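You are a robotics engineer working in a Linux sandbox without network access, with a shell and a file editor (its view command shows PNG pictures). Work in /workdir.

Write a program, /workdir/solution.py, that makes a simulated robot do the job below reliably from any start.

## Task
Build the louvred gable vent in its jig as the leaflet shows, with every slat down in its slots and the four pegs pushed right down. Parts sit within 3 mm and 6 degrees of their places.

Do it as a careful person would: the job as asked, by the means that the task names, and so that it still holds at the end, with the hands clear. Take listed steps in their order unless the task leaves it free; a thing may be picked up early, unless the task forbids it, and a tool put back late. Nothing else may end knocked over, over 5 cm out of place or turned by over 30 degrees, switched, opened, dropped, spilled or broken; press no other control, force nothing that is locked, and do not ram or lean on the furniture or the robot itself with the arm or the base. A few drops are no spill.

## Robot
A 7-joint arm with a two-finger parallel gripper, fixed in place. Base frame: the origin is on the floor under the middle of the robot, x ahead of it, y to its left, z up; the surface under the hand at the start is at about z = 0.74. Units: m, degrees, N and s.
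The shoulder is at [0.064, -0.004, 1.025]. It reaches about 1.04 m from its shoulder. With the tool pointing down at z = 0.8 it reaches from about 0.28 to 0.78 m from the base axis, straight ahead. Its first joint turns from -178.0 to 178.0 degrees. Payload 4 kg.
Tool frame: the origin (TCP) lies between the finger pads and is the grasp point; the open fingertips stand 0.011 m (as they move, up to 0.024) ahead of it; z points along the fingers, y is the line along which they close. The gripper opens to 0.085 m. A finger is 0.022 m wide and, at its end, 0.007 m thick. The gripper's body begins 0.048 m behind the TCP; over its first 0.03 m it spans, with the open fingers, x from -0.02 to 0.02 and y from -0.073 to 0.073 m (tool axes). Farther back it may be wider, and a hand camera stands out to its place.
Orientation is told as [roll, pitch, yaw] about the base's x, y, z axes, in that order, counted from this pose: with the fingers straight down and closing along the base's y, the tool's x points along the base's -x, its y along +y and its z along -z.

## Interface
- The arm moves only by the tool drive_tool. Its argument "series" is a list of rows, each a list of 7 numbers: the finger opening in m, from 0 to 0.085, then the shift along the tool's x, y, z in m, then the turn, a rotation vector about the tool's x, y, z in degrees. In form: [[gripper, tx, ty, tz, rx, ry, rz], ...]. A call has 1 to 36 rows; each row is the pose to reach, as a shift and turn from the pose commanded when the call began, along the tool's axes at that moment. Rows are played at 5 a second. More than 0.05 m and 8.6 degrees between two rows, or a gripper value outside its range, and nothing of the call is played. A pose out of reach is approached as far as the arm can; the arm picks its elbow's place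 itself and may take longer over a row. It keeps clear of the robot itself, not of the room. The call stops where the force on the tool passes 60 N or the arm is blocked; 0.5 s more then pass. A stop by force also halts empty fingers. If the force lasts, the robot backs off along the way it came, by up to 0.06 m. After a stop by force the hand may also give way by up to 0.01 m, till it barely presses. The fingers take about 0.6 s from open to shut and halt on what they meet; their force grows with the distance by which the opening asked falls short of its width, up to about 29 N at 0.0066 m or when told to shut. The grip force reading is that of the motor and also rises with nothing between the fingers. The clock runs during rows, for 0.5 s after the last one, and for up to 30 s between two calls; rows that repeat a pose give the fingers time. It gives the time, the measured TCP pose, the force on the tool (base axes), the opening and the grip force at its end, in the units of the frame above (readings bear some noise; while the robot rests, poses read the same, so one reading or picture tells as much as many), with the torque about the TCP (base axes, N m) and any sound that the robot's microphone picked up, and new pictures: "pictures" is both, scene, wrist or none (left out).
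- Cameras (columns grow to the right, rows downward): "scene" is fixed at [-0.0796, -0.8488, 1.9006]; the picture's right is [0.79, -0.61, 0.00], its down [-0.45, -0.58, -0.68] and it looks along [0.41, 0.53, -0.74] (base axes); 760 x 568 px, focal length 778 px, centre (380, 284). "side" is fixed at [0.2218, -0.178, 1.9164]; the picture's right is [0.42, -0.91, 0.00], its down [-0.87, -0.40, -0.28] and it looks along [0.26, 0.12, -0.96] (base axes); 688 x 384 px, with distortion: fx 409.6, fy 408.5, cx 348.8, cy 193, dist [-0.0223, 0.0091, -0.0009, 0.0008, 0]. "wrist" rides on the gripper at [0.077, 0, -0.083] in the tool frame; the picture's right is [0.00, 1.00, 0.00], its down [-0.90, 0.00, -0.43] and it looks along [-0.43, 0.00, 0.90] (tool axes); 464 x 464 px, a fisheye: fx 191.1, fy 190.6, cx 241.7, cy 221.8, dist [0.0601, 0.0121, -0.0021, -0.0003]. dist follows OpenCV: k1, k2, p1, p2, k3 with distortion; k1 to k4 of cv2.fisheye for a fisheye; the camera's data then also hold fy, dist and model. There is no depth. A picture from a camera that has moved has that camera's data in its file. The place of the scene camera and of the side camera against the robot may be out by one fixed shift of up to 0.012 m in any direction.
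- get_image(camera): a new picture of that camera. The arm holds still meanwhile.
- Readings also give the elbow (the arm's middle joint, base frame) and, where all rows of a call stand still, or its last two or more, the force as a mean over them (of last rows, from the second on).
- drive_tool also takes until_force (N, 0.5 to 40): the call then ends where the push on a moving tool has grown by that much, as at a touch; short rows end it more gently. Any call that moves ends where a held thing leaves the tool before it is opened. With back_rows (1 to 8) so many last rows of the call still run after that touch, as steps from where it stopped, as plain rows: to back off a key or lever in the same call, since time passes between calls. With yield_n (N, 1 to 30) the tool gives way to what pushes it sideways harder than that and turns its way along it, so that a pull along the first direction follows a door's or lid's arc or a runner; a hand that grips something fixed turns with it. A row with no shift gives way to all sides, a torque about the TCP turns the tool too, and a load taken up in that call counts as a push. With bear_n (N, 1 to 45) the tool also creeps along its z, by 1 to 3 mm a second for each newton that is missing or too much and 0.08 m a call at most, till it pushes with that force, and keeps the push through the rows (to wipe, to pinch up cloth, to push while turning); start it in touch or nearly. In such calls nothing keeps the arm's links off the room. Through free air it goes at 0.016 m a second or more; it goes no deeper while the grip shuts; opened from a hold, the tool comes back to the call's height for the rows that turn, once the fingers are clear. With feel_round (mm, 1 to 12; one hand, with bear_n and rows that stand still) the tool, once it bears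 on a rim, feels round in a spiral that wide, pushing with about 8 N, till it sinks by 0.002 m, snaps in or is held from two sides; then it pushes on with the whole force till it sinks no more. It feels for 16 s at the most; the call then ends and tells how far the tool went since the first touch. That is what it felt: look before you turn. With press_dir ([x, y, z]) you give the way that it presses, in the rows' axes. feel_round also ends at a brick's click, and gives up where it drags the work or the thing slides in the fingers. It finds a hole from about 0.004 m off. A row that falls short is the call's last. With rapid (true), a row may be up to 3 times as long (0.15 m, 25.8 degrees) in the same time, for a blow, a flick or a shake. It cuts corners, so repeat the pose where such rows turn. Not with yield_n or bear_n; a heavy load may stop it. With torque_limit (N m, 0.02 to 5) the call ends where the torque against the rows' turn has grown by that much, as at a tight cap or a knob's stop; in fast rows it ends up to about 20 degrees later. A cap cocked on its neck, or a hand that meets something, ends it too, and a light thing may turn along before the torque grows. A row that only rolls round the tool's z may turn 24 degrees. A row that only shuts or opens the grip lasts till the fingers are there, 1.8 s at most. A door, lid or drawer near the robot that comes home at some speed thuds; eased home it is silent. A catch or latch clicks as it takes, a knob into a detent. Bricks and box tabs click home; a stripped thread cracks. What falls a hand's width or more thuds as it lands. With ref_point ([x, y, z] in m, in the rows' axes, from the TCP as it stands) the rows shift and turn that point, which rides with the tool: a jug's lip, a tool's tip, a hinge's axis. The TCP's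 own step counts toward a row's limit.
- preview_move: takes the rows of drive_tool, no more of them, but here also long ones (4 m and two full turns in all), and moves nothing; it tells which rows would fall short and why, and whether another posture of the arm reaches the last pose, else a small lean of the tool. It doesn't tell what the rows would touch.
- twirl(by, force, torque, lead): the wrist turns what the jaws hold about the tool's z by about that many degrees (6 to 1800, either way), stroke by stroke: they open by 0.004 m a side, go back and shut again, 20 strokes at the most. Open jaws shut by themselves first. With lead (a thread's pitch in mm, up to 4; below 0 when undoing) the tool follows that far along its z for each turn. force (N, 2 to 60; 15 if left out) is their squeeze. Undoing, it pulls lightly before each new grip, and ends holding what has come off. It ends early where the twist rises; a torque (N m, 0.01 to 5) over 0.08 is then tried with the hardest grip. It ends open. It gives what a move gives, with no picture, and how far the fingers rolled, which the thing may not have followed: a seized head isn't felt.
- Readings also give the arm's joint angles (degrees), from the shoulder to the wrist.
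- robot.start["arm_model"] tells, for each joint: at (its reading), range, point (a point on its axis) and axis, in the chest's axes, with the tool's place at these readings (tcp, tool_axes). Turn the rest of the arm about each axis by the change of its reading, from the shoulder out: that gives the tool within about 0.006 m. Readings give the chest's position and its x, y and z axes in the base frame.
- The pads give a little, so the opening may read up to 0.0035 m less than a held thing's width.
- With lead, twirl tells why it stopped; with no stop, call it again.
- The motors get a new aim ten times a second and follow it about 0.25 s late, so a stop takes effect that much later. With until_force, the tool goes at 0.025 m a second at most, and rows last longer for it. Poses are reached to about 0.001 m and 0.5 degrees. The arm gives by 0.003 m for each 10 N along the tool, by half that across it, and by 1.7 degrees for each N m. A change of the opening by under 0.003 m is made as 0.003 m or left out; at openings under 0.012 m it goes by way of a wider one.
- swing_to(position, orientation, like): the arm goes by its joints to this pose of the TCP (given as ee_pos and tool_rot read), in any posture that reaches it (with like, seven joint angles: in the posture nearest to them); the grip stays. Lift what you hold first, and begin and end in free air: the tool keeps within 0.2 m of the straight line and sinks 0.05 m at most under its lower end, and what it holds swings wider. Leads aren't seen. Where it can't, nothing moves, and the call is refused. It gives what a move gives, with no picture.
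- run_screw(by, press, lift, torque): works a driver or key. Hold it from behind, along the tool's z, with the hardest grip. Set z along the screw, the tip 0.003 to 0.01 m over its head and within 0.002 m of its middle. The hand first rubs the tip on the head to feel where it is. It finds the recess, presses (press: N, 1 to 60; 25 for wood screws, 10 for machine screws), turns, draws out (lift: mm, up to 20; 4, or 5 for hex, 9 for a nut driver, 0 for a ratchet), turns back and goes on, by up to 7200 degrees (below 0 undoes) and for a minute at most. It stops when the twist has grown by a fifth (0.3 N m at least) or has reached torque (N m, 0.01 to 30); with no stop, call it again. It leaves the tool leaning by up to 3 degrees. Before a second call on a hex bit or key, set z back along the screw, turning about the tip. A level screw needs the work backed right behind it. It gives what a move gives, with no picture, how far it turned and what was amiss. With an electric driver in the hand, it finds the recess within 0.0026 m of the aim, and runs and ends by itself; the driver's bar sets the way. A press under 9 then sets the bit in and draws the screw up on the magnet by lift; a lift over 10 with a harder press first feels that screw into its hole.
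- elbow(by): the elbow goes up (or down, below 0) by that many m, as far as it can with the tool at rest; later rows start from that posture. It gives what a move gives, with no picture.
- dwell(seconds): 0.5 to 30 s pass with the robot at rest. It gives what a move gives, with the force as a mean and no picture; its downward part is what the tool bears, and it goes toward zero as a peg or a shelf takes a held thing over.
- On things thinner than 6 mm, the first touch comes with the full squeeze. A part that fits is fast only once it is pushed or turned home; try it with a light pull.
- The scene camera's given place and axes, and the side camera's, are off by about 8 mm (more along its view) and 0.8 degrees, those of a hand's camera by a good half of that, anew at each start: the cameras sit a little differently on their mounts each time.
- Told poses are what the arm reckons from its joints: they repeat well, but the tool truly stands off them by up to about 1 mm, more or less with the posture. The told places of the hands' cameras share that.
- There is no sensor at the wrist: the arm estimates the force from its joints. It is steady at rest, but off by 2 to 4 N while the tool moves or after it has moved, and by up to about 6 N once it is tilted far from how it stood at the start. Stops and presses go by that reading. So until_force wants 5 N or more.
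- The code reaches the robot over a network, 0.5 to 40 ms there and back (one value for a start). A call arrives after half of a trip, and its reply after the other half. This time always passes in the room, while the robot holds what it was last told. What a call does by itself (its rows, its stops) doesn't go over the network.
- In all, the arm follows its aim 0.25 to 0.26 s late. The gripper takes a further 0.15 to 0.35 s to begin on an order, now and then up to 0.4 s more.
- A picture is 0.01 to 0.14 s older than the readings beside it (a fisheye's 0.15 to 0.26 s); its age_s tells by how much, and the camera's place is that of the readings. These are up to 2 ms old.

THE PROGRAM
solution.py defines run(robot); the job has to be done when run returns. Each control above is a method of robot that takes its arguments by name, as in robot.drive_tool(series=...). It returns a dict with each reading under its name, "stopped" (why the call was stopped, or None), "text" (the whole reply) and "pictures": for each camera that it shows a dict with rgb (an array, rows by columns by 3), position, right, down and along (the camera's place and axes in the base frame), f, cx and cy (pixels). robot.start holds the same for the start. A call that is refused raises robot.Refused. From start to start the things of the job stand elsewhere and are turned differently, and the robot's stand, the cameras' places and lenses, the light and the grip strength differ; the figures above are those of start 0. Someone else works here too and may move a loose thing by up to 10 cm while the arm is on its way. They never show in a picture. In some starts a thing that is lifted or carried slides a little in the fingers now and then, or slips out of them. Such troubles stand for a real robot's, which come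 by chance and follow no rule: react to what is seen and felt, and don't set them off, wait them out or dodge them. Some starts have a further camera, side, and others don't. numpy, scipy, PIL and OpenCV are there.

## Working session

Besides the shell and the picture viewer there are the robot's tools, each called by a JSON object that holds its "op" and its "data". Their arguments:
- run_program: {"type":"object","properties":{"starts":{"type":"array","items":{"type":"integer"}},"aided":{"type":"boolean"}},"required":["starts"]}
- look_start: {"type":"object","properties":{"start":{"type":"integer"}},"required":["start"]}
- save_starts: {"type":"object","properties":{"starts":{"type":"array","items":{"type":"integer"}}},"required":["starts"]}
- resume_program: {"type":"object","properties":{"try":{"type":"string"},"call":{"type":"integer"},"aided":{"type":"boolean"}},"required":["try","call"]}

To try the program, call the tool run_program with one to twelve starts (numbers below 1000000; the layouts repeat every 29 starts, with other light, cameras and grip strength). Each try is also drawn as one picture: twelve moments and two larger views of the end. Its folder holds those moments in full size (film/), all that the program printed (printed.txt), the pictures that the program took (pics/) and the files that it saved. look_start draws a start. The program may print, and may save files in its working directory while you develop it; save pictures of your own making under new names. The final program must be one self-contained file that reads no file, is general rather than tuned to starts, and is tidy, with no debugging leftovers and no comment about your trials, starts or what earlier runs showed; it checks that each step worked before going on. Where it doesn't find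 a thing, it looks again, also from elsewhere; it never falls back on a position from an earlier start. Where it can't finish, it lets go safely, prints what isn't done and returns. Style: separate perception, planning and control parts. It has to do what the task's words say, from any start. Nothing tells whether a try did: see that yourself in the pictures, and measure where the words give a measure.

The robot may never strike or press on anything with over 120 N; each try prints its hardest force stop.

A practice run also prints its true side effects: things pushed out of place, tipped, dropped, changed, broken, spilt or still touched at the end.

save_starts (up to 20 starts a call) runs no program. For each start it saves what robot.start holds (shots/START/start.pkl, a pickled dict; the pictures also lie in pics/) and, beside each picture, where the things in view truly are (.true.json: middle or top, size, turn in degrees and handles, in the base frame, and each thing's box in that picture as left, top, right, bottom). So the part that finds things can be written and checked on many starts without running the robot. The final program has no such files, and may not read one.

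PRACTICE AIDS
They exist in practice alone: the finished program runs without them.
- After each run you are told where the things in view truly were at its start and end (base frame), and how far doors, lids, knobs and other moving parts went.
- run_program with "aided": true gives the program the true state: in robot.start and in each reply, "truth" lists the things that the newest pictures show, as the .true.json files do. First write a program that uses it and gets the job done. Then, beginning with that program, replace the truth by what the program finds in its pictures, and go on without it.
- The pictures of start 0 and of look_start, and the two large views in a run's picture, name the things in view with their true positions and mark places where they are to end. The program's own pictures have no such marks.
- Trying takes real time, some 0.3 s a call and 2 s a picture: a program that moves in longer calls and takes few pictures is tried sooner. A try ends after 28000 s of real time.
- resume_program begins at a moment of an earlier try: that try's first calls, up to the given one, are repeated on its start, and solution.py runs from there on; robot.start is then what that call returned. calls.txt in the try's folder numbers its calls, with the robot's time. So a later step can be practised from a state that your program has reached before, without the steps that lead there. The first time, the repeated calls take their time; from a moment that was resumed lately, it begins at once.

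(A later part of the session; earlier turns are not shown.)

View /workdir/runs/031_start607/film.png

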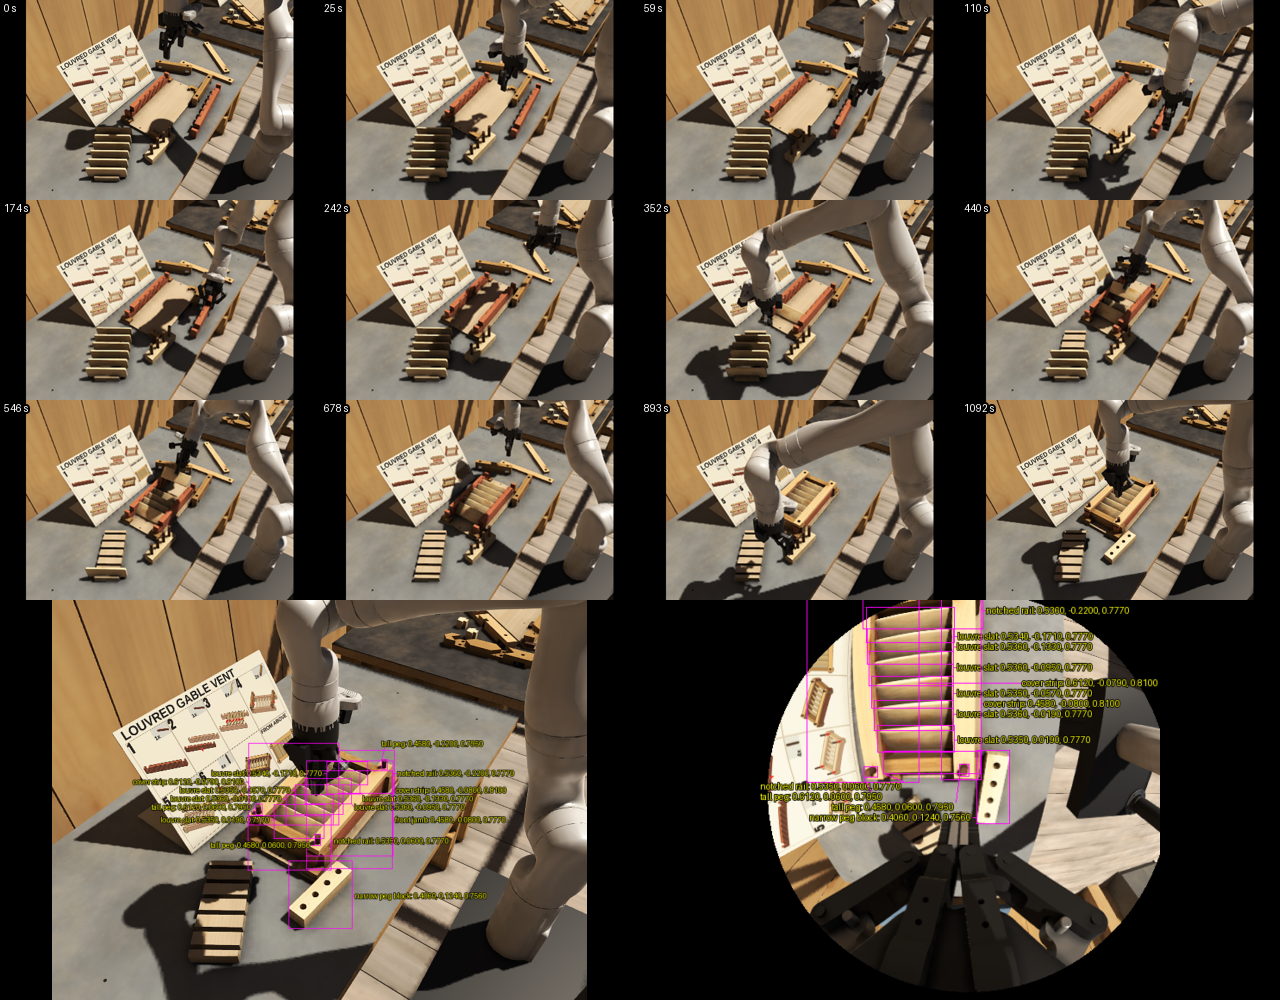

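View /workdir/runs/031_start609/film.png

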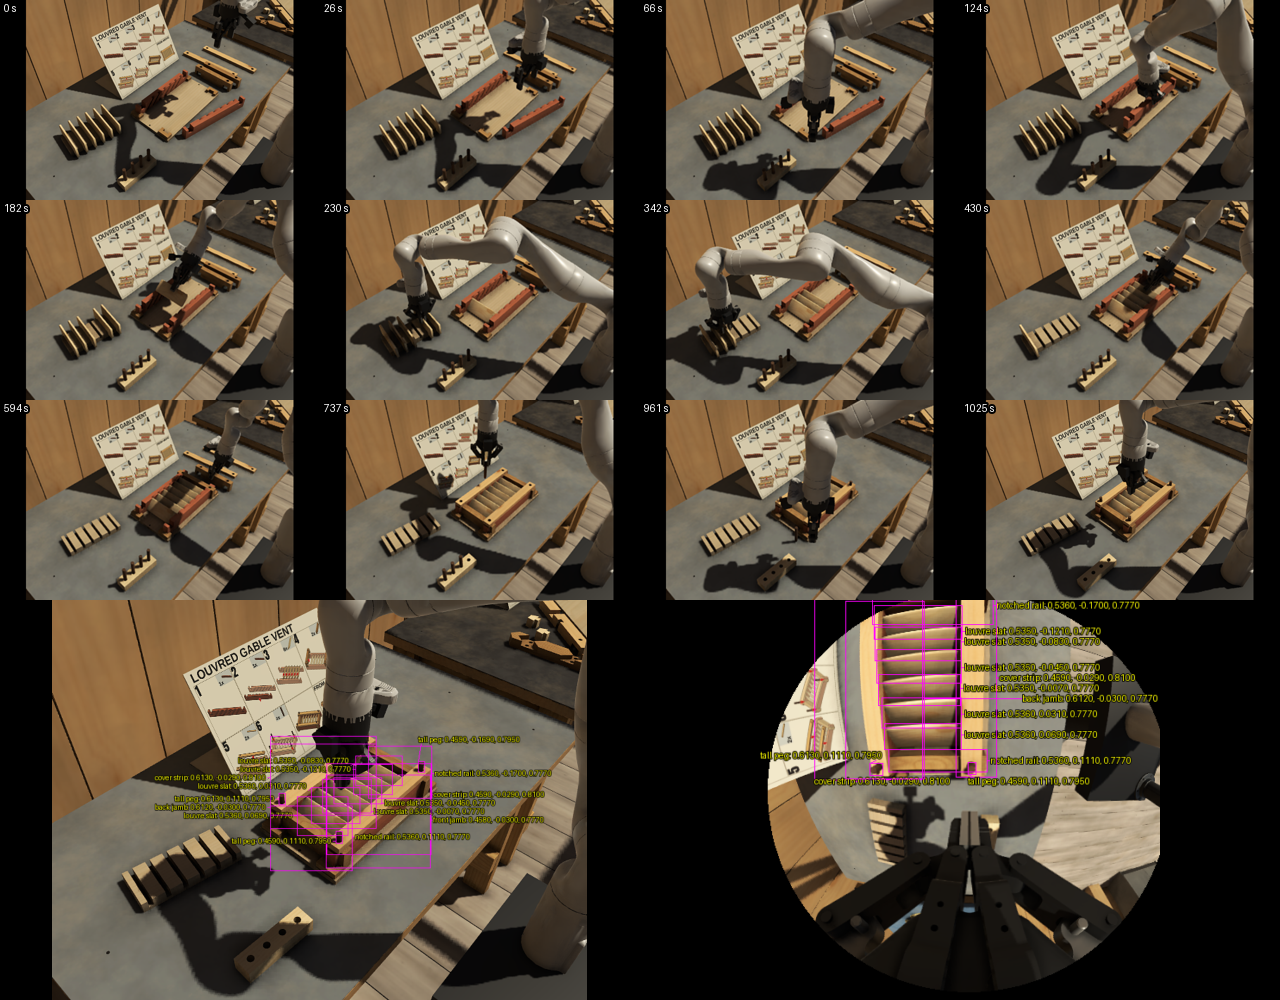

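```bash
cd /workdir; for d in runs/031_*; do echo "== $d"; cat $d/printed.txt; done; ls runs/031_start607; md5sum solution.py
```

```text
== runs/031_start601
Trouble with slat 6: it slipped out of the fingers.
== runs/031_start602
Trouble with cover strip 2: it slipped out of the fingers.
Trouble with cover strip 2: it slipped out of the fingers.
== runs/031_start603
== runs/031_start604
== runs/031_start605
== runs/031_start606
Trouble with cover strip 1: it is not where it was.
== runs/031_start607
Trouble with slat 6: it slipped out of the fingers.
Trouble with cover strip 1: it slipped out of the fingers.
== runs/031_start608
== runs/031_start609
Trouble with slat 1: it is not where it was.
Trouble with peg 4: it slipped out of the fingers.
== runs/031_start610
Trouble with cover strip 1: it is not where it was.
== runs/031_start611
== runs/031_start612
calls.txt
film
film.png
pics
printed.txt
solution.py
04a1e8df05b7b0dfeefd6a8f48468665  solution.py
```

```bash
python3 -c "
print(sorted(s%29 for s in range(601,613)))
import random
random.seed(5)
want=[l for l in range(29) if l not in [s%29 for s in range(601,613)]]
print(want)
print([random.randrange(1000,34000)*29+l for l in want])
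"
```

```text
[0, 1, 2, 3, 21, 22, 23, 24, 25, 26, 27, 28]
[4, 5, 6, 7, 8, 9, 10, 11, 12, 13, 14, 15, 16, 17, 18, 19, 20]
[514464, 710389, 84106, 913942, 502317, 127551, 327101, 244162, 735597, 920473, 497625, 752652, 222794, 502877, 53929, 440906, 804712]
```

{"op": "run_program", "data": {"starts": [514464,710389,84106,913942,502317,127551,327101,244162,735597,920473,497625,752652]}}

```text
start 514464: the program ran to its end; ended at 880 s after 373 calls; force stops 0; side effects: none; picture: runs/032_start514464/film.png
truly, at the start (base frame, m): front jamb middle [0.413, 0.183, 0.765], turned -45.0 degrees; louvre slat middle [0.168, 0.639, 0.776], turned -50.0 degrees; louvre slat middle [0.191, 0.611, 0.776], turned -50.0 degrees; louvre slat middle [0.214, 0.584, 0.776], turned -50.0 degrees; louvre slat middle [0.237, 0.556, 0.776], turned -50.0 degrees; louvre slat middle [0.26, 0.528, 0.776], turned -50.0 degrees; louvre slat middle [0.283, 0.501, 0.776], turned -50.0 degrees; notched rail middle [0.635, 0.151, 0.765], turned 43.0 degrees; notched rail middle [0.781, 0.199, 0.765], turned 47.0 degrees; cover strip middle [0.802, 0.106, 0.747], turned 49.0 degrees; cover strip middle [0.831, -0.028, 0.747], turned 42.0 degrees; tall peg middle [0.148, 0.454, 0.79], turned -74.0 degrees; tall peg middle [0.158, 0.419, 0.79], turned -74.0 degrees; tall peg middle [0.167, 0.385, 0.79], turned -74.0 degrees; tall peg middle [0.177, 0.35, 0.79], turned -74.0 degrees; narrow peg block middle [0.162, 0.402, 0.756], turned -74.0 degrees
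truly, at the end (base frame, m): front jamb middle [0.451, 0.268, 0.777], turned -45.0 degrees; louvre slat middle [0.57, 0.258, 0.777], turned -45.0 degrees; louvre slat middle [0.543, 0.285, 0.777], turned -45.0 degrees; louvre slat middle [0.516, 0.312, 0.777], turned -45.0 degrees; louvre slat middle [0.49, 0.339, 0.777], turned -45.0 degrees; louvre slat middle [0.462, 0.365, 0.777], turned -45.0 degrees; louvre slat middle [0.436, 0.393, 0.777], turned -45.0 degrees; notched rail middle [0.407, 0.422, 0.777], turned 45.0 degrees; notched rail middle [0.605, 0.224, 0.777], turned 45.0 degrees; cover strip middle [0.561, 0.377, 0.81], turned 135.0 degrees; cover strip middle [0.451, 0.269, 0.81], turned 135.0 degrees; tall peg middle [0.352, 0.367, 0.794], turned 137.0 degrees; tall peg middle [0.55, 0.169, 0.794], turned 137.0 degrees; tall peg middle [0.461, 0.476, 0.795], turned 136.0 degrees; tall peg middle [0.659, 0.278, 0.795], turned 136.0 degrees; back jamb middle [0.56, 0.377, 0.777], turned -45.0 degrees

start 710389: the program ran to its end; ended at 888 s after 374 calls; force stops 0; side effects: none; picture: runs/032_start710389/film.png
truly, at the start (base frame, m): front jamb middle [0.355, 0.232, 0.765], turned 133.0 degrees; louvre slat middle [0.176, 0.62, 0.776], turned -49.0 degrees; louvre slat middle [0.199, 0.593, 0.776], turned -49.0 degrees; louvre slat middle [0.223, 0.566, 0.776], turned -49.0 degrees; louvre slat middle [0.246, 0.539, 0.776], turned -49.0 degrees; louvre slat middle [0.27, 0.511, 0.776], turned -49.0 degrees; louvre slat middle [0.293, 0.484, 0.776], turned -49.0 degrees; notched rail middle [0.603, 0.118, 0.765], turned 56.0 degrees; notched rail middle [0.724, 0.142, 0.765], turned -130.0 degrees; cover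 strip middle [0.75, 0.056, 0.747], turned 39.0 degrees; cover strip middle [0.859, 0.06, 0.747], turned -134.0 degrees; tall peg middle [0.104, 0.485, 0.79], turned -64.0 degrees; tall peg middle [0.12, 0.452, 0.79], turned -64.0 degrees; tall peg middle [0.136, 0.42, 0.79], turned -64.0 degrees; tall peg middle [0.152, 0.388, 0.79], turned -64.0 degrees; narrow peg block middle [0.128, 0.436, 0.756], turned -64.0 degrees
truly, at the end (base frame, m): front jamb middle [0.451, 0.268, 0.777], turned -45.0 degrees; louvre slat middle [0.436, 0.393, 0.777], turned -45.0 degrees; louvre slat middle [0.463, 0.366, 0.777], turned -45.0 degrees; louvre slat middle [0.49, 0.339, 0.777], turned -45.0 degrees; louvre slat middle [0.517, 0.313, 0.777], turned -45.0 degrees; louvre slat middle [0.544, 0.286, 0.777], turned -45.0 degrees; louvre slat middle [0.57, 0.258, 0.777], turned -45.0 degrees; notched rail middle [0.407, 0.422, 0.777], turned 45.0 degrees; notched rail middle [0.605, 0.224, 0.777], turned -135.0 degrees; cover strip middle [0.56, 0.376, 0.81], turned 135.0 degrees; cover strip middle [0.451, 0.268, 0.81], turned -45.0 degrees; tall peg middle [0.352, 0.367, 0.795], turned 137.0 degrees; tall peg middle [0.55, 0.169, 0.795], turned 131.0 degrees; tall peg middle [0.461, 0.476, 0.794], turned 136.0 degrees; tall peg middle [0.659, 0.278, 0.794], turned 124.0 degrees; back jamb middle [0.56, 0.377, 0.777], turned -45.0 degrees

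start 84106: the program ran to its end; ended at 896 s after 385 calls; force stops 0; side effects: none; picture: runs/032_start84106/film.png
truly, at the start (base frame, m): front jamb middle [0.349, -0.077, 0.765], turned 103.0 degrees; louvre slat middle [0.593, 0.314, 0.776], turned -61.0 degrees; louvre slat middle [0.611, 0.282, 0.776], turned -61.0 degrees; louvre slat middle [0.628, 0.251, 0.776], turned -61.0 degrees; louvre slat middle [0.646, 0.22, 0.776], turned -61.0 degrees; louvre slat middle [0.664, 0.188, 0.776], turned -61.0 degrees; louvre slat middle [0.681, 0.157, 0.776], turned -61.0 degrees; notched rail middle [0.523, -0.352, 0.765], turned -16.0 degrees; notched rail middle [0.485, -0.435, 0.765], turned -4.0 degrees; cover strip middle [0.501, -0.503, 0.747], turned 3.0 degrees; cover strip middle [0.491, -0.633, 0.747], turned 19.0 degrees; tall peg middle [0.462, 0.268, 0.79], turned -76.0 degrees; tall peg middle [0.47, 0.233, 0.79], turned -76.0 degrees; tall peg middle [0.479, 0.198, 0.79], turned -76.0 degrees; tall peg middle [0.488, 0.163, 0.79], turned -76.0 degrees; back jamb middle [0.612, -0.13, 0.777], turned -90.0 degrees
truly, at the end (base frame, m): front jamb middle [0.458, -0.13, 0.777], turned -90.0 degrees; louvre slat middle [0.534, -0.221, 0.777], turned -90.0 degrees; louvre slat middle [0.536, -0.183, 0.777], turned -90.0 degrees; louvre slat middle [0.536, -0.145, 0.777], turned -90.0 degrees; louvre slat middle [0.536, -0.107, 0.777], turned -90.0 degrees; louvre slat middle [0.536, -0.069, 0.777], turned -90.0 degrees; louvre slat middle [0.536, -0.031, 0.777], turned -90.0 degrees; notched rail middle [0.536, 0.01, 0.777], turned 0.0 degrees; notched rail middle [0.536, -0.27, 0.777], turned 0.0 degrees;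 cover strip middle [0.613, -0.13, 0.81], turned 90.0 degrees; cover strip middle [0.459, -0.13, 0.81], turned 90.0 degrees; tall peg middle [0.613, -0.27, 0.795], turned -91.0 degrees; tall peg middle [0.613, 0.01, 0.795], turned -92.0 degrees; tall peg middle [0.459, -0.27, 0.795], turned -91.0 degrees; tall peg middle [0.459, 0.01, 0.795], turned -93.0 degrees; back jamb middle [0.612, -0.13, 0.777], turned -90.0 degrees

start 913942: the program ran to its end; ended at 1063 s after 438 calls; force stops 0; side effects: none; picture: runs/032_start913942/film.png
truly, at the start (base frame, m): front jamb middle [0.328, 0.329, 0.765], turned -61.0 degrees; louvre slat middle [0.17, 0.786, 0.776], turned -56.0 degrees; louvre slat middle [0.19, 0.757, 0.776], turned -56.0 degrees; louvre slat middle [0.21, 0.727, 0.776], turned -56.0 degrees; louvre slat middle [0.231, 0.697, 0.776], turned -56.0 degrees; louvre slat middle [0.251, 0.667, 0.776], turned -56.0 degrees; louvre slat middle [0.271, 0.638, 0.776], turned -56.0 degrees; notched rail middle [0.736, 0.022, 0.765], turned 48.0 degrees; notched rail middle [0.59, 0.213, 0.765], turned -119.0 degrees; cover strip middle [0.687, 0.161, 0.747], turned 37.0 degrees; cover strip middle [0.73, 0.097, 0.747], turned 46.0 degrees; tall peg middle [0.137, 0.595, 0.79], turned -43.0 degrees; tall peg middle [0.163, 0.57, 0.79], turned -43.0 degrees; tall peg middle [0.189, 0.545, 0.79], turned -43.0 degrees; tall peg middle [0.215, 0.521, 0.79], turned -43.0 degrees; narrow peg block middle [0.176, 0.558, 0.756], turned -43.0 degrees
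truly, at the end (base frame, m): front jamb middle [0.416, 0.374, 0.777], turned -45.0 degrees; louvre slat middle [0.534, 0.363, 0.777], turned -45.0 degrees; louvre slat middle [0.507, 0.39, 0.777], turned -45.0 degrees; louvre slat middle [0.481, 0.418, 0.777], turned -45.0 degrees; louvre slat middle [0.454, 0.445, 0.777], turned -45.0 degrees; louvre slat middle [0.428, 0.472, 0.777], turned -45.0 degrees; louvre slat middle [0.401, 0.499, 0.777], turned -45.0 degrees; notched rail middle [0.569, 0.329, 0.777], turned 45.0 degrees; notched rail middle [0.371, 0.527, 0.777], turned -135.0 degrees; cover strip middle [0.524, 0.483, 0.81], turned 135.0 degrees; cover strip middle [0.416, 0.373, 0.81], turned 135.0 degrees; tall peg middle [0.317, 0.472, 0.795], turned 135.0 degrees; tall peg middle [0.515, 0.274, 0.795], turned 136.0 degrees; tall peg middle [0.426, 0.582, 0.795], turned -178.0 degrees; tall peg middle [0.623, 0.383, 0.794], turned 135.0 degrees; narrow peg block middle [0.176, 0.557, 0.756], turned -43.0 degrees
Trouble with slat 5: it doesn't go in.
Trouble with slat 5: it doesn't go in.

start 502317: the program ran to its end; ended at 971 s after 411 calls; force stops 0; side effects: none; picture: runs/032_start502317/film.png
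truly, at the start (base frame, m): front jamb middle [0.319, -0.043, 0.765], turned -88.0 degrees; louvre slat middle [0.582, 0.345, 0.776], turned -84.0 degrees; louvre slat middle [0.586, 0.309, 0.776], turned -84.0 degrees; louvre slat middle [0.589, 0.273, 0.776], turned -84.0 degrees; louvre slat middle [0.593, 0.237, 0.776], turned -84.0 degrees; louvre slat middle [0.596, 0.201, 0.776], turned -84.0 degrees; louvre slat middle [0.6, 0.165, 0.776], turned -84.0 degrees; notched rail middle [0.515, -0.342, 0.765], turned -9.0 degrees; notched rail middle [0.731, -0.404, 0.765], turned -149.0 degrees; cover strip middle [0.467, -0.67, 0.747], turned 178.0 degrees; cover strip middle [0.484, -0.527, 0.747], turned 177.0 degrees; tall peg middle [0.416, 0.278, 0.79], turned -106.0 degrees; tall peg middle [0.406, 0.243, 0.79], turned -106.0 degrees; tall peg middle [0.397, 0.209, 0.79], turned -106.0 degrees; tall peg middle [0.387, 0.174, 0.79], turned -106.0 degrees; back jamb middle [0.612, -0.13, 0.777], turned -90.0 degrees
truly, at the end (base frame, m): front jamb middle [0.458, -0.13, 0.777], turned -90.0 degrees; louvre slat middle [0.536, -0.031, 0.777], turned -90.0 degrees; louvre slat middle [0.537, -0.069, 0.777], turned -90.0 degrees; louvre slat middle [0.535, -0.107, 0.777], turned -90.0 degrees; louvre slat middle [0.536, -0.145, 0.777], turned -90.0 degrees; louvre slat middle [0.535, -0.183, 0.777], turned -90.0 degrees; louvre slat middle [0.535, -0.221, 0.777], turned -90.0 degrees; notched rail middle [0.536, -0.27, 0.777], turned 0.0 degrees; notched rail middle [0.536, 0.01, 0.777], turned 180.0 degrees; cover strip middle [0.459, -0.129, 0.81], turned -90.0 degrees; cover strip middle [0.613, -0.131, 0.81], turned -90.0 degrees; tall peg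 middle [0.459, 0.01, 0.795], turned 92.0 degrees; tall peg middle [0.459, -0.27, 0.795], turned 104.0 degrees; tall peg middle [0.613, 0.01, 0.795], turned -60.0 degrees; tall peg middle [0.612, -0.27, 0.795], turned 93.0 degrees; back jamb middle [0.612, -0.13, 0.777], turned -90.0 degrees
Trouble with peg 2: it slipped out of the fingers.

start 127551: the program ran to its end; ended at 870 s after 371 calls; force stops 0; side effects: none; picture: runs/032_start127551/film.png
truly, at the start (base frame, m): front jamb middle [0.328, 0.22, 0.765], turned -51.0 degrees; louvre slat middle [0.142, 0.662, 0.776], turned -10.0 degrees; louvre slat middle [0.177, 0.656, 0.776], turned -10.0 degrees; louvre slat middle [0.213, 0.65, 0.776], turned -10.0 degrees; louvre slat middle [0.248, 0.644, 0.776], turned -10.0 degrees; louvre slat middle [0.284, 0.638, 0.776], turned -10.0 degrees; louvre slat middle [0.319, 0.632, 0.776], turned -10.0 degrees; notched rail middle [0.558, 0.202, 0.765], turned 47.0 degrees; notched rail middle [0.599, 0.136, 0.765], turned -131.0 degrees; cover strip middle [0.785, 0.006, 0.747], turned -167.0 degrees; cover strip middle [0.656, 0.084, 0.747], turned 44.0 degrees; tall peg middle [0.161, 0.508, 0.79], turned -80.0 degrees; tall peg middle [0.167, 0.472, 0.79], turned -80.0 degrees; tall peg middle [0.173, 0.437, 0.79], turned -80.0 degrees; tall peg middle [0.18, 0.402, 0.79], turned -80.0 degrees; back jamb middle [0.489, 0.447, 0.777], turned -45.0 degrees
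truly, at the end (base frame, m): front jamb middle [0.38, 0.339, 0.777], turned -45.0 degrees; louvre slat middle [0.499, 0.329, 0.777], turned -45.0 degrees; louvre slat middle [0.472, 0.355, 0.777], turned -45.0 degrees; louvre slat middle [0.445, 0.382, 0.777], turned -45.0 degrees; louvre slat middle [0.418, 0.408, 0.777], turned -45.0 degrees; louvre slat middle [0.391, 0.435, 0.777], turned -45.0 degrees; louvre slat middle [0.364, 0.462, 0.777], turned -45.0 degrees; notched rail middle [0.336, 0.492, 0.777], turned 45.0 degrees; notched rail middle [0.534, 0.295, 0.777], turned -135.0 degrees; cover strip middle [0.38, 0.339, 0.81], turned -45.0 degrees; cover strip middle [0.489, 0.447, 0.81], turned 135.0 degrees; tall peg middle [0.281, 0.437, 0.795], turned 133.0 degrees; tall peg middle [0.479, 0.24, 0.795], turned 128.0 degrees; tall peg middle [0.39, 0.546, 0.794], turned 132.0 degrees; tall peg middle [0.588, 0.349, 0.794], turned 130.0 degrees; narrow peg block middle [0.17, 0.454, 0.756], turned -80.0 degrees

start 327101: the program ran to its end; ended at 864 s after 367 calls; force stops 0; side effects: none; picture: runs/032_start327101/film.png
truly, at the start (base frame, m): front jamb middle [0.399, 0.294, 0.765], turned -38.0 degrees; louvre slat middle [0.24, 0.71, 0.776], turned -43.0 degrees; louvre slat middle [0.266, 0.685, 0.776], turned -43.0 degrees; louvre slat middle [0.292, 0.66, 0.776], turned -43.0 degrees; louvre slat middle [0.318, 0.636, 0.776], turned -43.0 degrees; louvre slat middle [0.345, 0.611, 0.776], turned -43.0 degrees; louvre slat middle [0.371, 0.586, 0.776], turned -43.0 degrees; notched rail middle [0.713, 0.249, 0.765], turned 43.0 degrees; notched rail middle [0.68, 0.127, 0.765], turned 44.0 degrees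; cover strip middle [0.782, 0.127, 0.747], turned 49.0 degrees; cover strip middle [0.834, 0.012, 0.747], turned -142.0 degrees; tall peg middle [0.143, 0.478, 0.79], turned -24.0 degrees; tall peg middle [0.176, 0.463, 0.79], turned -24.0 degrees; tall peg middle [0.209, 0.449, 0.79], turned -24.0 degrees; tall peg middle [0.242, 0.434, 0.79], turned -24.0 degrees; narrow peg block middle [0.192, 0.456, 0.756], turned -24.0 degrees
truly, at the end (base frame, m): front jamb middle [0.451, 0.339, 0.777], turned -45.0 degrees; louvre slat middle [0.57, 0.329, 0.777], turned -45.0 degrees; louvre slat middle [0.543, 0.356, 0.777], turned -45.0 degrees; louvre slat middle [0.516, 0.382, 0.777], turned -45.0 degrees; louvre slat middle [0.49, 0.41, 0.777], turned -45.0 degrees; louvre slat middle [0.463, 0.437, 0.777], turned -45.0 degrees; louvre slat middle [0.436, 0.464, 0.777], turned -45.0 degrees; notched rail middle [0.605, 0.295, 0.777], turned 45.0 degrees; notched rail middle [0.406, 0.492, 0.777], turned 45.0 degrees; cover strip middle [0.56, 0.447, 0.81], turned 135.0 degrees; cover strip middle [0.451, 0.339, 0.81], turned -45.0 degrees; tall peg middle [0.659, 0.349, 0.795], turned -16.0 degrees; tall peg middle [0.461, 0.546, 0.795], turned -43.0 degrees; tall peg middle [0.55, 0.24, 0.795], turned -44.0 degrees; tall peg middle [0.352, 0.438, 0.795], turned -44.0 degrees; narrow peg block middle [0.193, 0.457, 0.756], turned -24.0 degrees

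start 244162: the program ran to its end; ended at 879 s after 371 calls; force stops 0; side effects: none; picture: runs/032_start244162/film.png
truly, at the start (base frame, m): front jamb middle [0.355, -0.047, 0.765], turned -71.0 degrees; louvre slat middle [0.517, 0.381, 0.776], turned -85.0 degrees; louvre slat middle [0.521, 0.345, 0.776], turned -85.0 degrees; louvre slat middle [0.524, 0.309, 0.776], turned -85.0 degrees; louvre slat middle [0.527, 0.274, 0.776], turned -85.0 degrees; louvre slat middle [0.53, 0.238, 0.776], turned -85.0 degrees; louvre slat middle [0.534, 0.202, 0.776], turned -85.0 degrees; notched rail middle [0.468, -0.295, 0.765], turned 161.0 degrees; notched rail middle [0.479, -0.407, 0.765], turned 12.0 degrees; cover strip middle [0.526, -0.613, 0.747], turned -13.0 degrees; cover strip middle [0.498, -0.504, 0.747], turned 2.0 degrees; tall peg middle [0.402, 0.267, 0.79], turned -88.0 degrees; tall peg middle [0.403, 0.231, 0.79], turned -88.0 degrees; tall peg middle [0.404, 0.195, 0.79], turned -88.0 degrees; tall peg middle [0.405, 0.159, 0.79], turned -88.0 degrees; back jamb middle [0.612, -0.08, 0.777], turned -90.0 degrees
truly, at the end (base frame, m): front jamb middle [0.458, -0.08, 0.777], turned -90.0 degrees; louvre slat middle [0.536, -0.171, 0.777], turned -90.0 degrees; louvre slat middle [0.535, -0.133, 0.777], turned -90.0 degrees; louvre slat middle [0.536, -0.095, 0.777], turned -90.0 degrees; louvre slat middle [0.536, -0.057, 0.777], turned -90.0 degrees; louvre slat middle [0.536, -0.019, 0.777], turned -90.0 degrees; louvre slat middle [0.536, 0.019, 0.777], turned -90.0 degrees; notched rail middle [0.536, 0.06, 0.777], turned -180.0 degrees; notched rail middle [0.536, -0.22, 0.777], turned 180.0 degrees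; cover strip middle [0.459, -0.08, 0.81], turned 90.0 degrees; cover strip middle [0.613, -0.079, 0.81], turned 90.0 degrees; tall peg middle [0.612, -0.22, 0.795], turned -90.0 degrees; tall peg middle [0.613, 0.06, 0.795], turned -90.0 degrees; tall peg middle [0.459, -0.22, 0.795], turned -88.0 degrees; tall peg middle [0.459, 0.06, 0.795], turned -88.0 degrees; narrow peg block middle [0.403, 0.214, 0.756], turned -88.0 degrees

start 735597: the program ran to its end; ended at 861 s after 367 calls; force stops 0; side effects: none; picture: runs/032_start735597/film.png
truly, at the start (base frame, m): front jamb middle [0.381, 0.17, 0.765], turned -36.0 degrees; louvre slat middle [0.231, 0.626, 0.776], turned -49.0 degrees; louvre slat middle [0.255, 0.599, 0.776], turned -49.0 degrees; louvre slat middle [0.278, 0.571, 0.776], turned -49.0 degrees; louvre slat middle [0.302, 0.544, 0.776], turned -49.0 degrees; louvre slat middle [0.325, 0.517, 0.776], turned -49.0 degrees; louvre slat middle [0.349, 0.49, 0.776], turned -49.0 degrees; notched rail middle [0.699, 0.179, 0.765], turned 37.0 degrees; notched rail middle [0.688, 0.088, 0.765], turned 45.0 degrees; cover strip middle [0.793, -0.068, 0.747], turned -148.0 degrees; cover strip middle [0.756, 0.064, 0.747], turned 50.0 degrees; tall peg middle [0.21, 0.457, 0.79], turned -69.0 degrees; tall peg middle [0.223, 0.423, 0.79], turned -69.0 degrees; tall peg middle [0.236, 0.39, 0.79], turned -69.0 degrees; tall peg middle [0.249, 0.356, 0.79], turned -69.0 degrees; narrow peg block middle [0.23, 0.406, 0.756], turned -69.0 degrees
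truly, at the end (base frame, m): front jamb middle [0.451, 0.268, 0.777], turned -45.0 degrees; louvre slat middle [0.436, 0.393, 0.777], turned -45.0 degrees; louvre slat middle [0.463, 0.366, 0.777], turned -45.0 degrees; louvre slat middle [0.49, 0.34, 0.777], turned -45.0 degrees; louvre slat middle [0.517, 0.313, 0.777], turned -45.0 degrees; louvre slat middle [0.544, 0.286, 0.777], turned -45.0 degrees; louvre slat middle [0.57, 0.258, 0.777], turned -45.0 degrees; notched rail middle [0.407, 0.422, 0.777], turned 45.0 degrees; notched rail middle [0.605, 0.224, 0.777], turned 45.0 degrees; cover strip middle [0.451, 0.269, 0.81], turned -45.0 degrees; cover strip middle [0.56, 0.378, 0.81], turned 135.0 degrees; tall peg middle [0.659, 0.278, 0.795], turned -60.0 degrees; tall peg middle [0.461, 0.476, 0.795], turned -45.0 degrees; tall peg middle [0.55, 0.169, 0.795], turned -16.0 degrees; tall peg middle [0.352, 0.367, 0.795], turned -43.0 degrees; narrow peg block middle [0.23, 0.406, 0.756], turned -69.0 degrees

start 920473: the program ran to its end; ended at 876 s after 375 calls; force stops 0; side effects: none; picture: runs/032_start920473/film.png
truly, at the start (base frame, m): front jamb middle [0.378, -0.052, 0.765], turned -99.0 degrees; louvre slat middle [0.677, 0.424, 0.776], turned -118.0 degrees; louvre slat middle [0.66, 0.392, 0.776], turned -118.0 degrees; louvre slat middle [0.644, 0.36, 0.776], turned -118.0 degrees; louvre slat middle [0.627, 0.328, 0.776], turned -118.0 degrees; louvre slat middle [0.61, 0.296, 0.776], turned -118.0 degrees; louvre slat middle [0.593, 0.265, 0.776], turned -118.0 degrees; notched rail middle [0.547, -0.25, 0.765], turned -15.0 degrees; notched rail middle [0.502, -0.327, 0.765], turned 6.0 degrees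; cover strip middle [0.459, -0.398, 0.747], turned -1.0 degrees; cover strip middle [0.482, -0.501, 0.747], turned 1.0 degrees; tall peg middle [0.426, 0.319, 0.79], turned -116.0 degrees; tall peg middle [0.41, 0.287, 0.79], turned -116.0 degrees; tall peg middle [0.395, 0.254, 0.79], turned -116.0 degrees; tall peg middle [0.379, 0.222, 0.79], turned -116.0 degrees; narrow peg block middle [0.402, 0.27, 0.756], turned -116.0 degrees
truly, at the end (base frame, m): front jamb middle [0.458, -0.03, 0.777], turned -90.0 degrees; louvre slat middle [0.536, -0.121, 0.777], turned -90.0 degrees; louvre slat middle [0.535, -0.083, 0.777], turned -90.0 degrees; louvre slat middle [0.537, -0.045, 0.777], turned -90.0 degrees; louvre slat middle [0.536, -0.007, 0.777], turned -90.0 degrees; louvre slat middle [0.537, 0.031, 0.777], turned -90.0 degrees; louvre slat middle [0.537, 0.069, 0.777], turned -90.0 degrees; notched rail middle [0.536, 0.111, 0.777], turned 0.0 degrees; notched rail middle [0.536, -0.17, 0.777], turned 0.0 degrees; cover strip middle [0.613, -0.029, 0.81], turned 90.0 degrees; cover strip middle [0.459, -0.029, 0.81], turned 90.0 degrees; tall peg middle [0.459, 0.11, 0.795], turned 95.0 degrees; tall peg middle [0.459, -0.169, 0.795], turned 106.0 degrees; tall peg middle [0.613, 0.11, 0.795], turned 94.0 degrees; tall peg middle [0.613, -0.17, 0.795], turned 94.0 degrees; narrow peg block middle [0.402, 0.27, 0.756], turned -116.0 degrees

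start 497625: the program ran to its end; ended at 857 s after 368 calls; force stops 0; side effects: none; picture: runs/032_start497625/film.png
truly, at the start (base frame, m): front jamb middle [0.448, 0.2, 0.765], turned -44.0 degrees; louvre slat middle [0.174, 0.764, 0.776], turned -66.0 degrees; louvre slat middle [0.189, 0.731, 0.776], turned -66.0 degrees; louvre slat middle [0.204, 0.699, 0.776], turned -66.0 degrees; louvre slat middle [0.218, 0.666, 0.776], turned -66.0 degrees; louvre slat middle [0.233, 0.633, 0.776], turned -66.0 degrees; louvre slat middle [0.248, 0.6, 0.776], turned -66.0 degrees; notched rail middle [0.557, 0.269, 0.765], turned 17.0 degrees; notched rail middle [0.685, 0.214, 0.765], turned 54.0 degrees; cover strip middle [0.847, 0.2, 0.747], turned -134.0 degrees; cover strip middle [0.695, 0.125, 0.747], turned 45.0 degrees; tall peg middle [0.122, 0.566, 0.79], turned -64.0 degrees; tall peg middle [0.137, 0.534, 0.79], turned -64.0 degrees; tall peg middle [0.153, 0.501, 0.79], turned -64.0 degrees; tall peg middle [0.169, 0.469, 0.79], turned -64.0 degrees; narrow peg block middle [0.145, 0.517, 0.756], turned -64.0 degrees
truly, at the end (base frame, m): front jamb middle [0.38, 0.409, 0.777], turned -45.0 degrees; louvre slat middle [0.499, 0.4, 0.777], turned -45.0 degrees; louvre slat middle [0.473, 0.427, 0.777], turned -45.0 degrees; louvre slat middle [0.445, 0.453, 0.777], turned -45.0 degrees; louvre slat middle [0.419, 0.481, 0.777], turned -45.0 degrees; louvre slat middle [0.392, 0.508, 0.777], turned -45.0 degrees; louvre slat middle [0.366, 0.535, 0.777], turned -45.0 degrees; notched rail middle [0.534, 0.365, 0.777], turned 45.0 degrees; notched rail middle [0.336, 0.563, 0.777], turned 45.0 degrees; cover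 strip middle [0.38, 0.41, 0.81], turned -45.0 degrees; cover strip middle [0.489, 0.519, 0.81], turned 135.0 degrees; tall peg middle [0.588, 0.419, 0.795], turned -58.0 degrees; tall peg middle [0.39, 0.618, 0.795], turned 16.0 degrees; tall peg middle [0.48, 0.31, 0.795], turned -59.0 degrees; tall peg middle [0.281, 0.509, 0.795], turned -57.0 degrees; narrow peg block middle [0.145, 0.517, 0.756], turned -64.0 degrees

start 752652: the program ran to its end; ended at 892 s after 375 calls; force stops 0; side effects: none; picture: runs/032_start752652/film.png
truly, at the start (base frame, m): front jamb middle [0.321, -0.27, 0.765], turned -83.0 degrees; louvre slat middle [0.508, 0.233, 0.776], turned -66.0 degrees; louvre slat middle [0.523, 0.201, 0.776], turned -66.0 degrees; louvre slat middle [0.538, 0.168, 0.776], turned -66.0 degrees; louvre slat middle [0.552, 0.135, 0.776], turned -66.0 degrees; louvre slat middle [0.567, 0.102, 0.776], turned -66.0 degrees; louvre slat middle [0.582, 0.069, 0.776], turned -66.0 degrees; notched rail middle [0.524, -0.406, 0.765], turned 169.0 degrees; notched rail middle [0.604, -0.486, 0.765], turned -9.0 degrees; cover strip middle [0.508, -0.711, 0.747], turned -9.0 degrees; cover strip middle [0.448, -0.567, 0.747], turned -2.0 degrees; tall peg middle [0.335, 0.095, 0.79], turned -78.0 degrees; tall peg middle [0.343, 0.06, 0.79], turned -78.0 degrees; tall peg middle [0.35, 0.024, 0.79], turned -78.0 degrees; tall peg middle [0.358, -0.011, 0.79], turned -78.0 degrees; back jamb middle [0.612, -0.18, 0.777], turned -90.0 degrees
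truly, at the end (base frame, m): front jamb middle [0.458, -0.18, 0.777], turned -90.0 degrees; louvre slat middle [0.536, -0.271, 0.777], turned -90.0 degrees; louvre slat middle [0.535, -0.233, 0.777], turned -90.0 degrees; louvre slat middle [0.535, -0.195, 0.777], turned -90.0 degrees; louvre slat middle [0.535, -0.157, 0.777], turned -90.0 degrees; louvre slat middle [0.535, -0.119, 0.777], turned -90.0 degrees; louvre slat middle [0.536, -0.081, 0.777], turned -90.0 degrees; notched rail middle [0.535, -0.32, 0.777], turned -180.0 degrees; notched rail middle [0.536, -0.04, 0.777], turned 0.0 degrees; cover strip middle [0.458, -0.18, 0.81], turned 90.0 degrees; cover strip middle [0.612, -0.18, 0.81], turned 90.0 degrees; tall peg middle [0.458, -0.04, 0.795], turned 102.0 degrees; tall peg middle [0.458, -0.32, 0.795], turned 97.0 degrees; tall peg middle [0.612, -0.04, 0.795], turned 98.0 degrees; tall peg middle [0.612, -0.32, 0.795], turned 90.0 degrees; narrow peg block middle [0.347, 0.042, 0.756], turned -78.0 degrees
```

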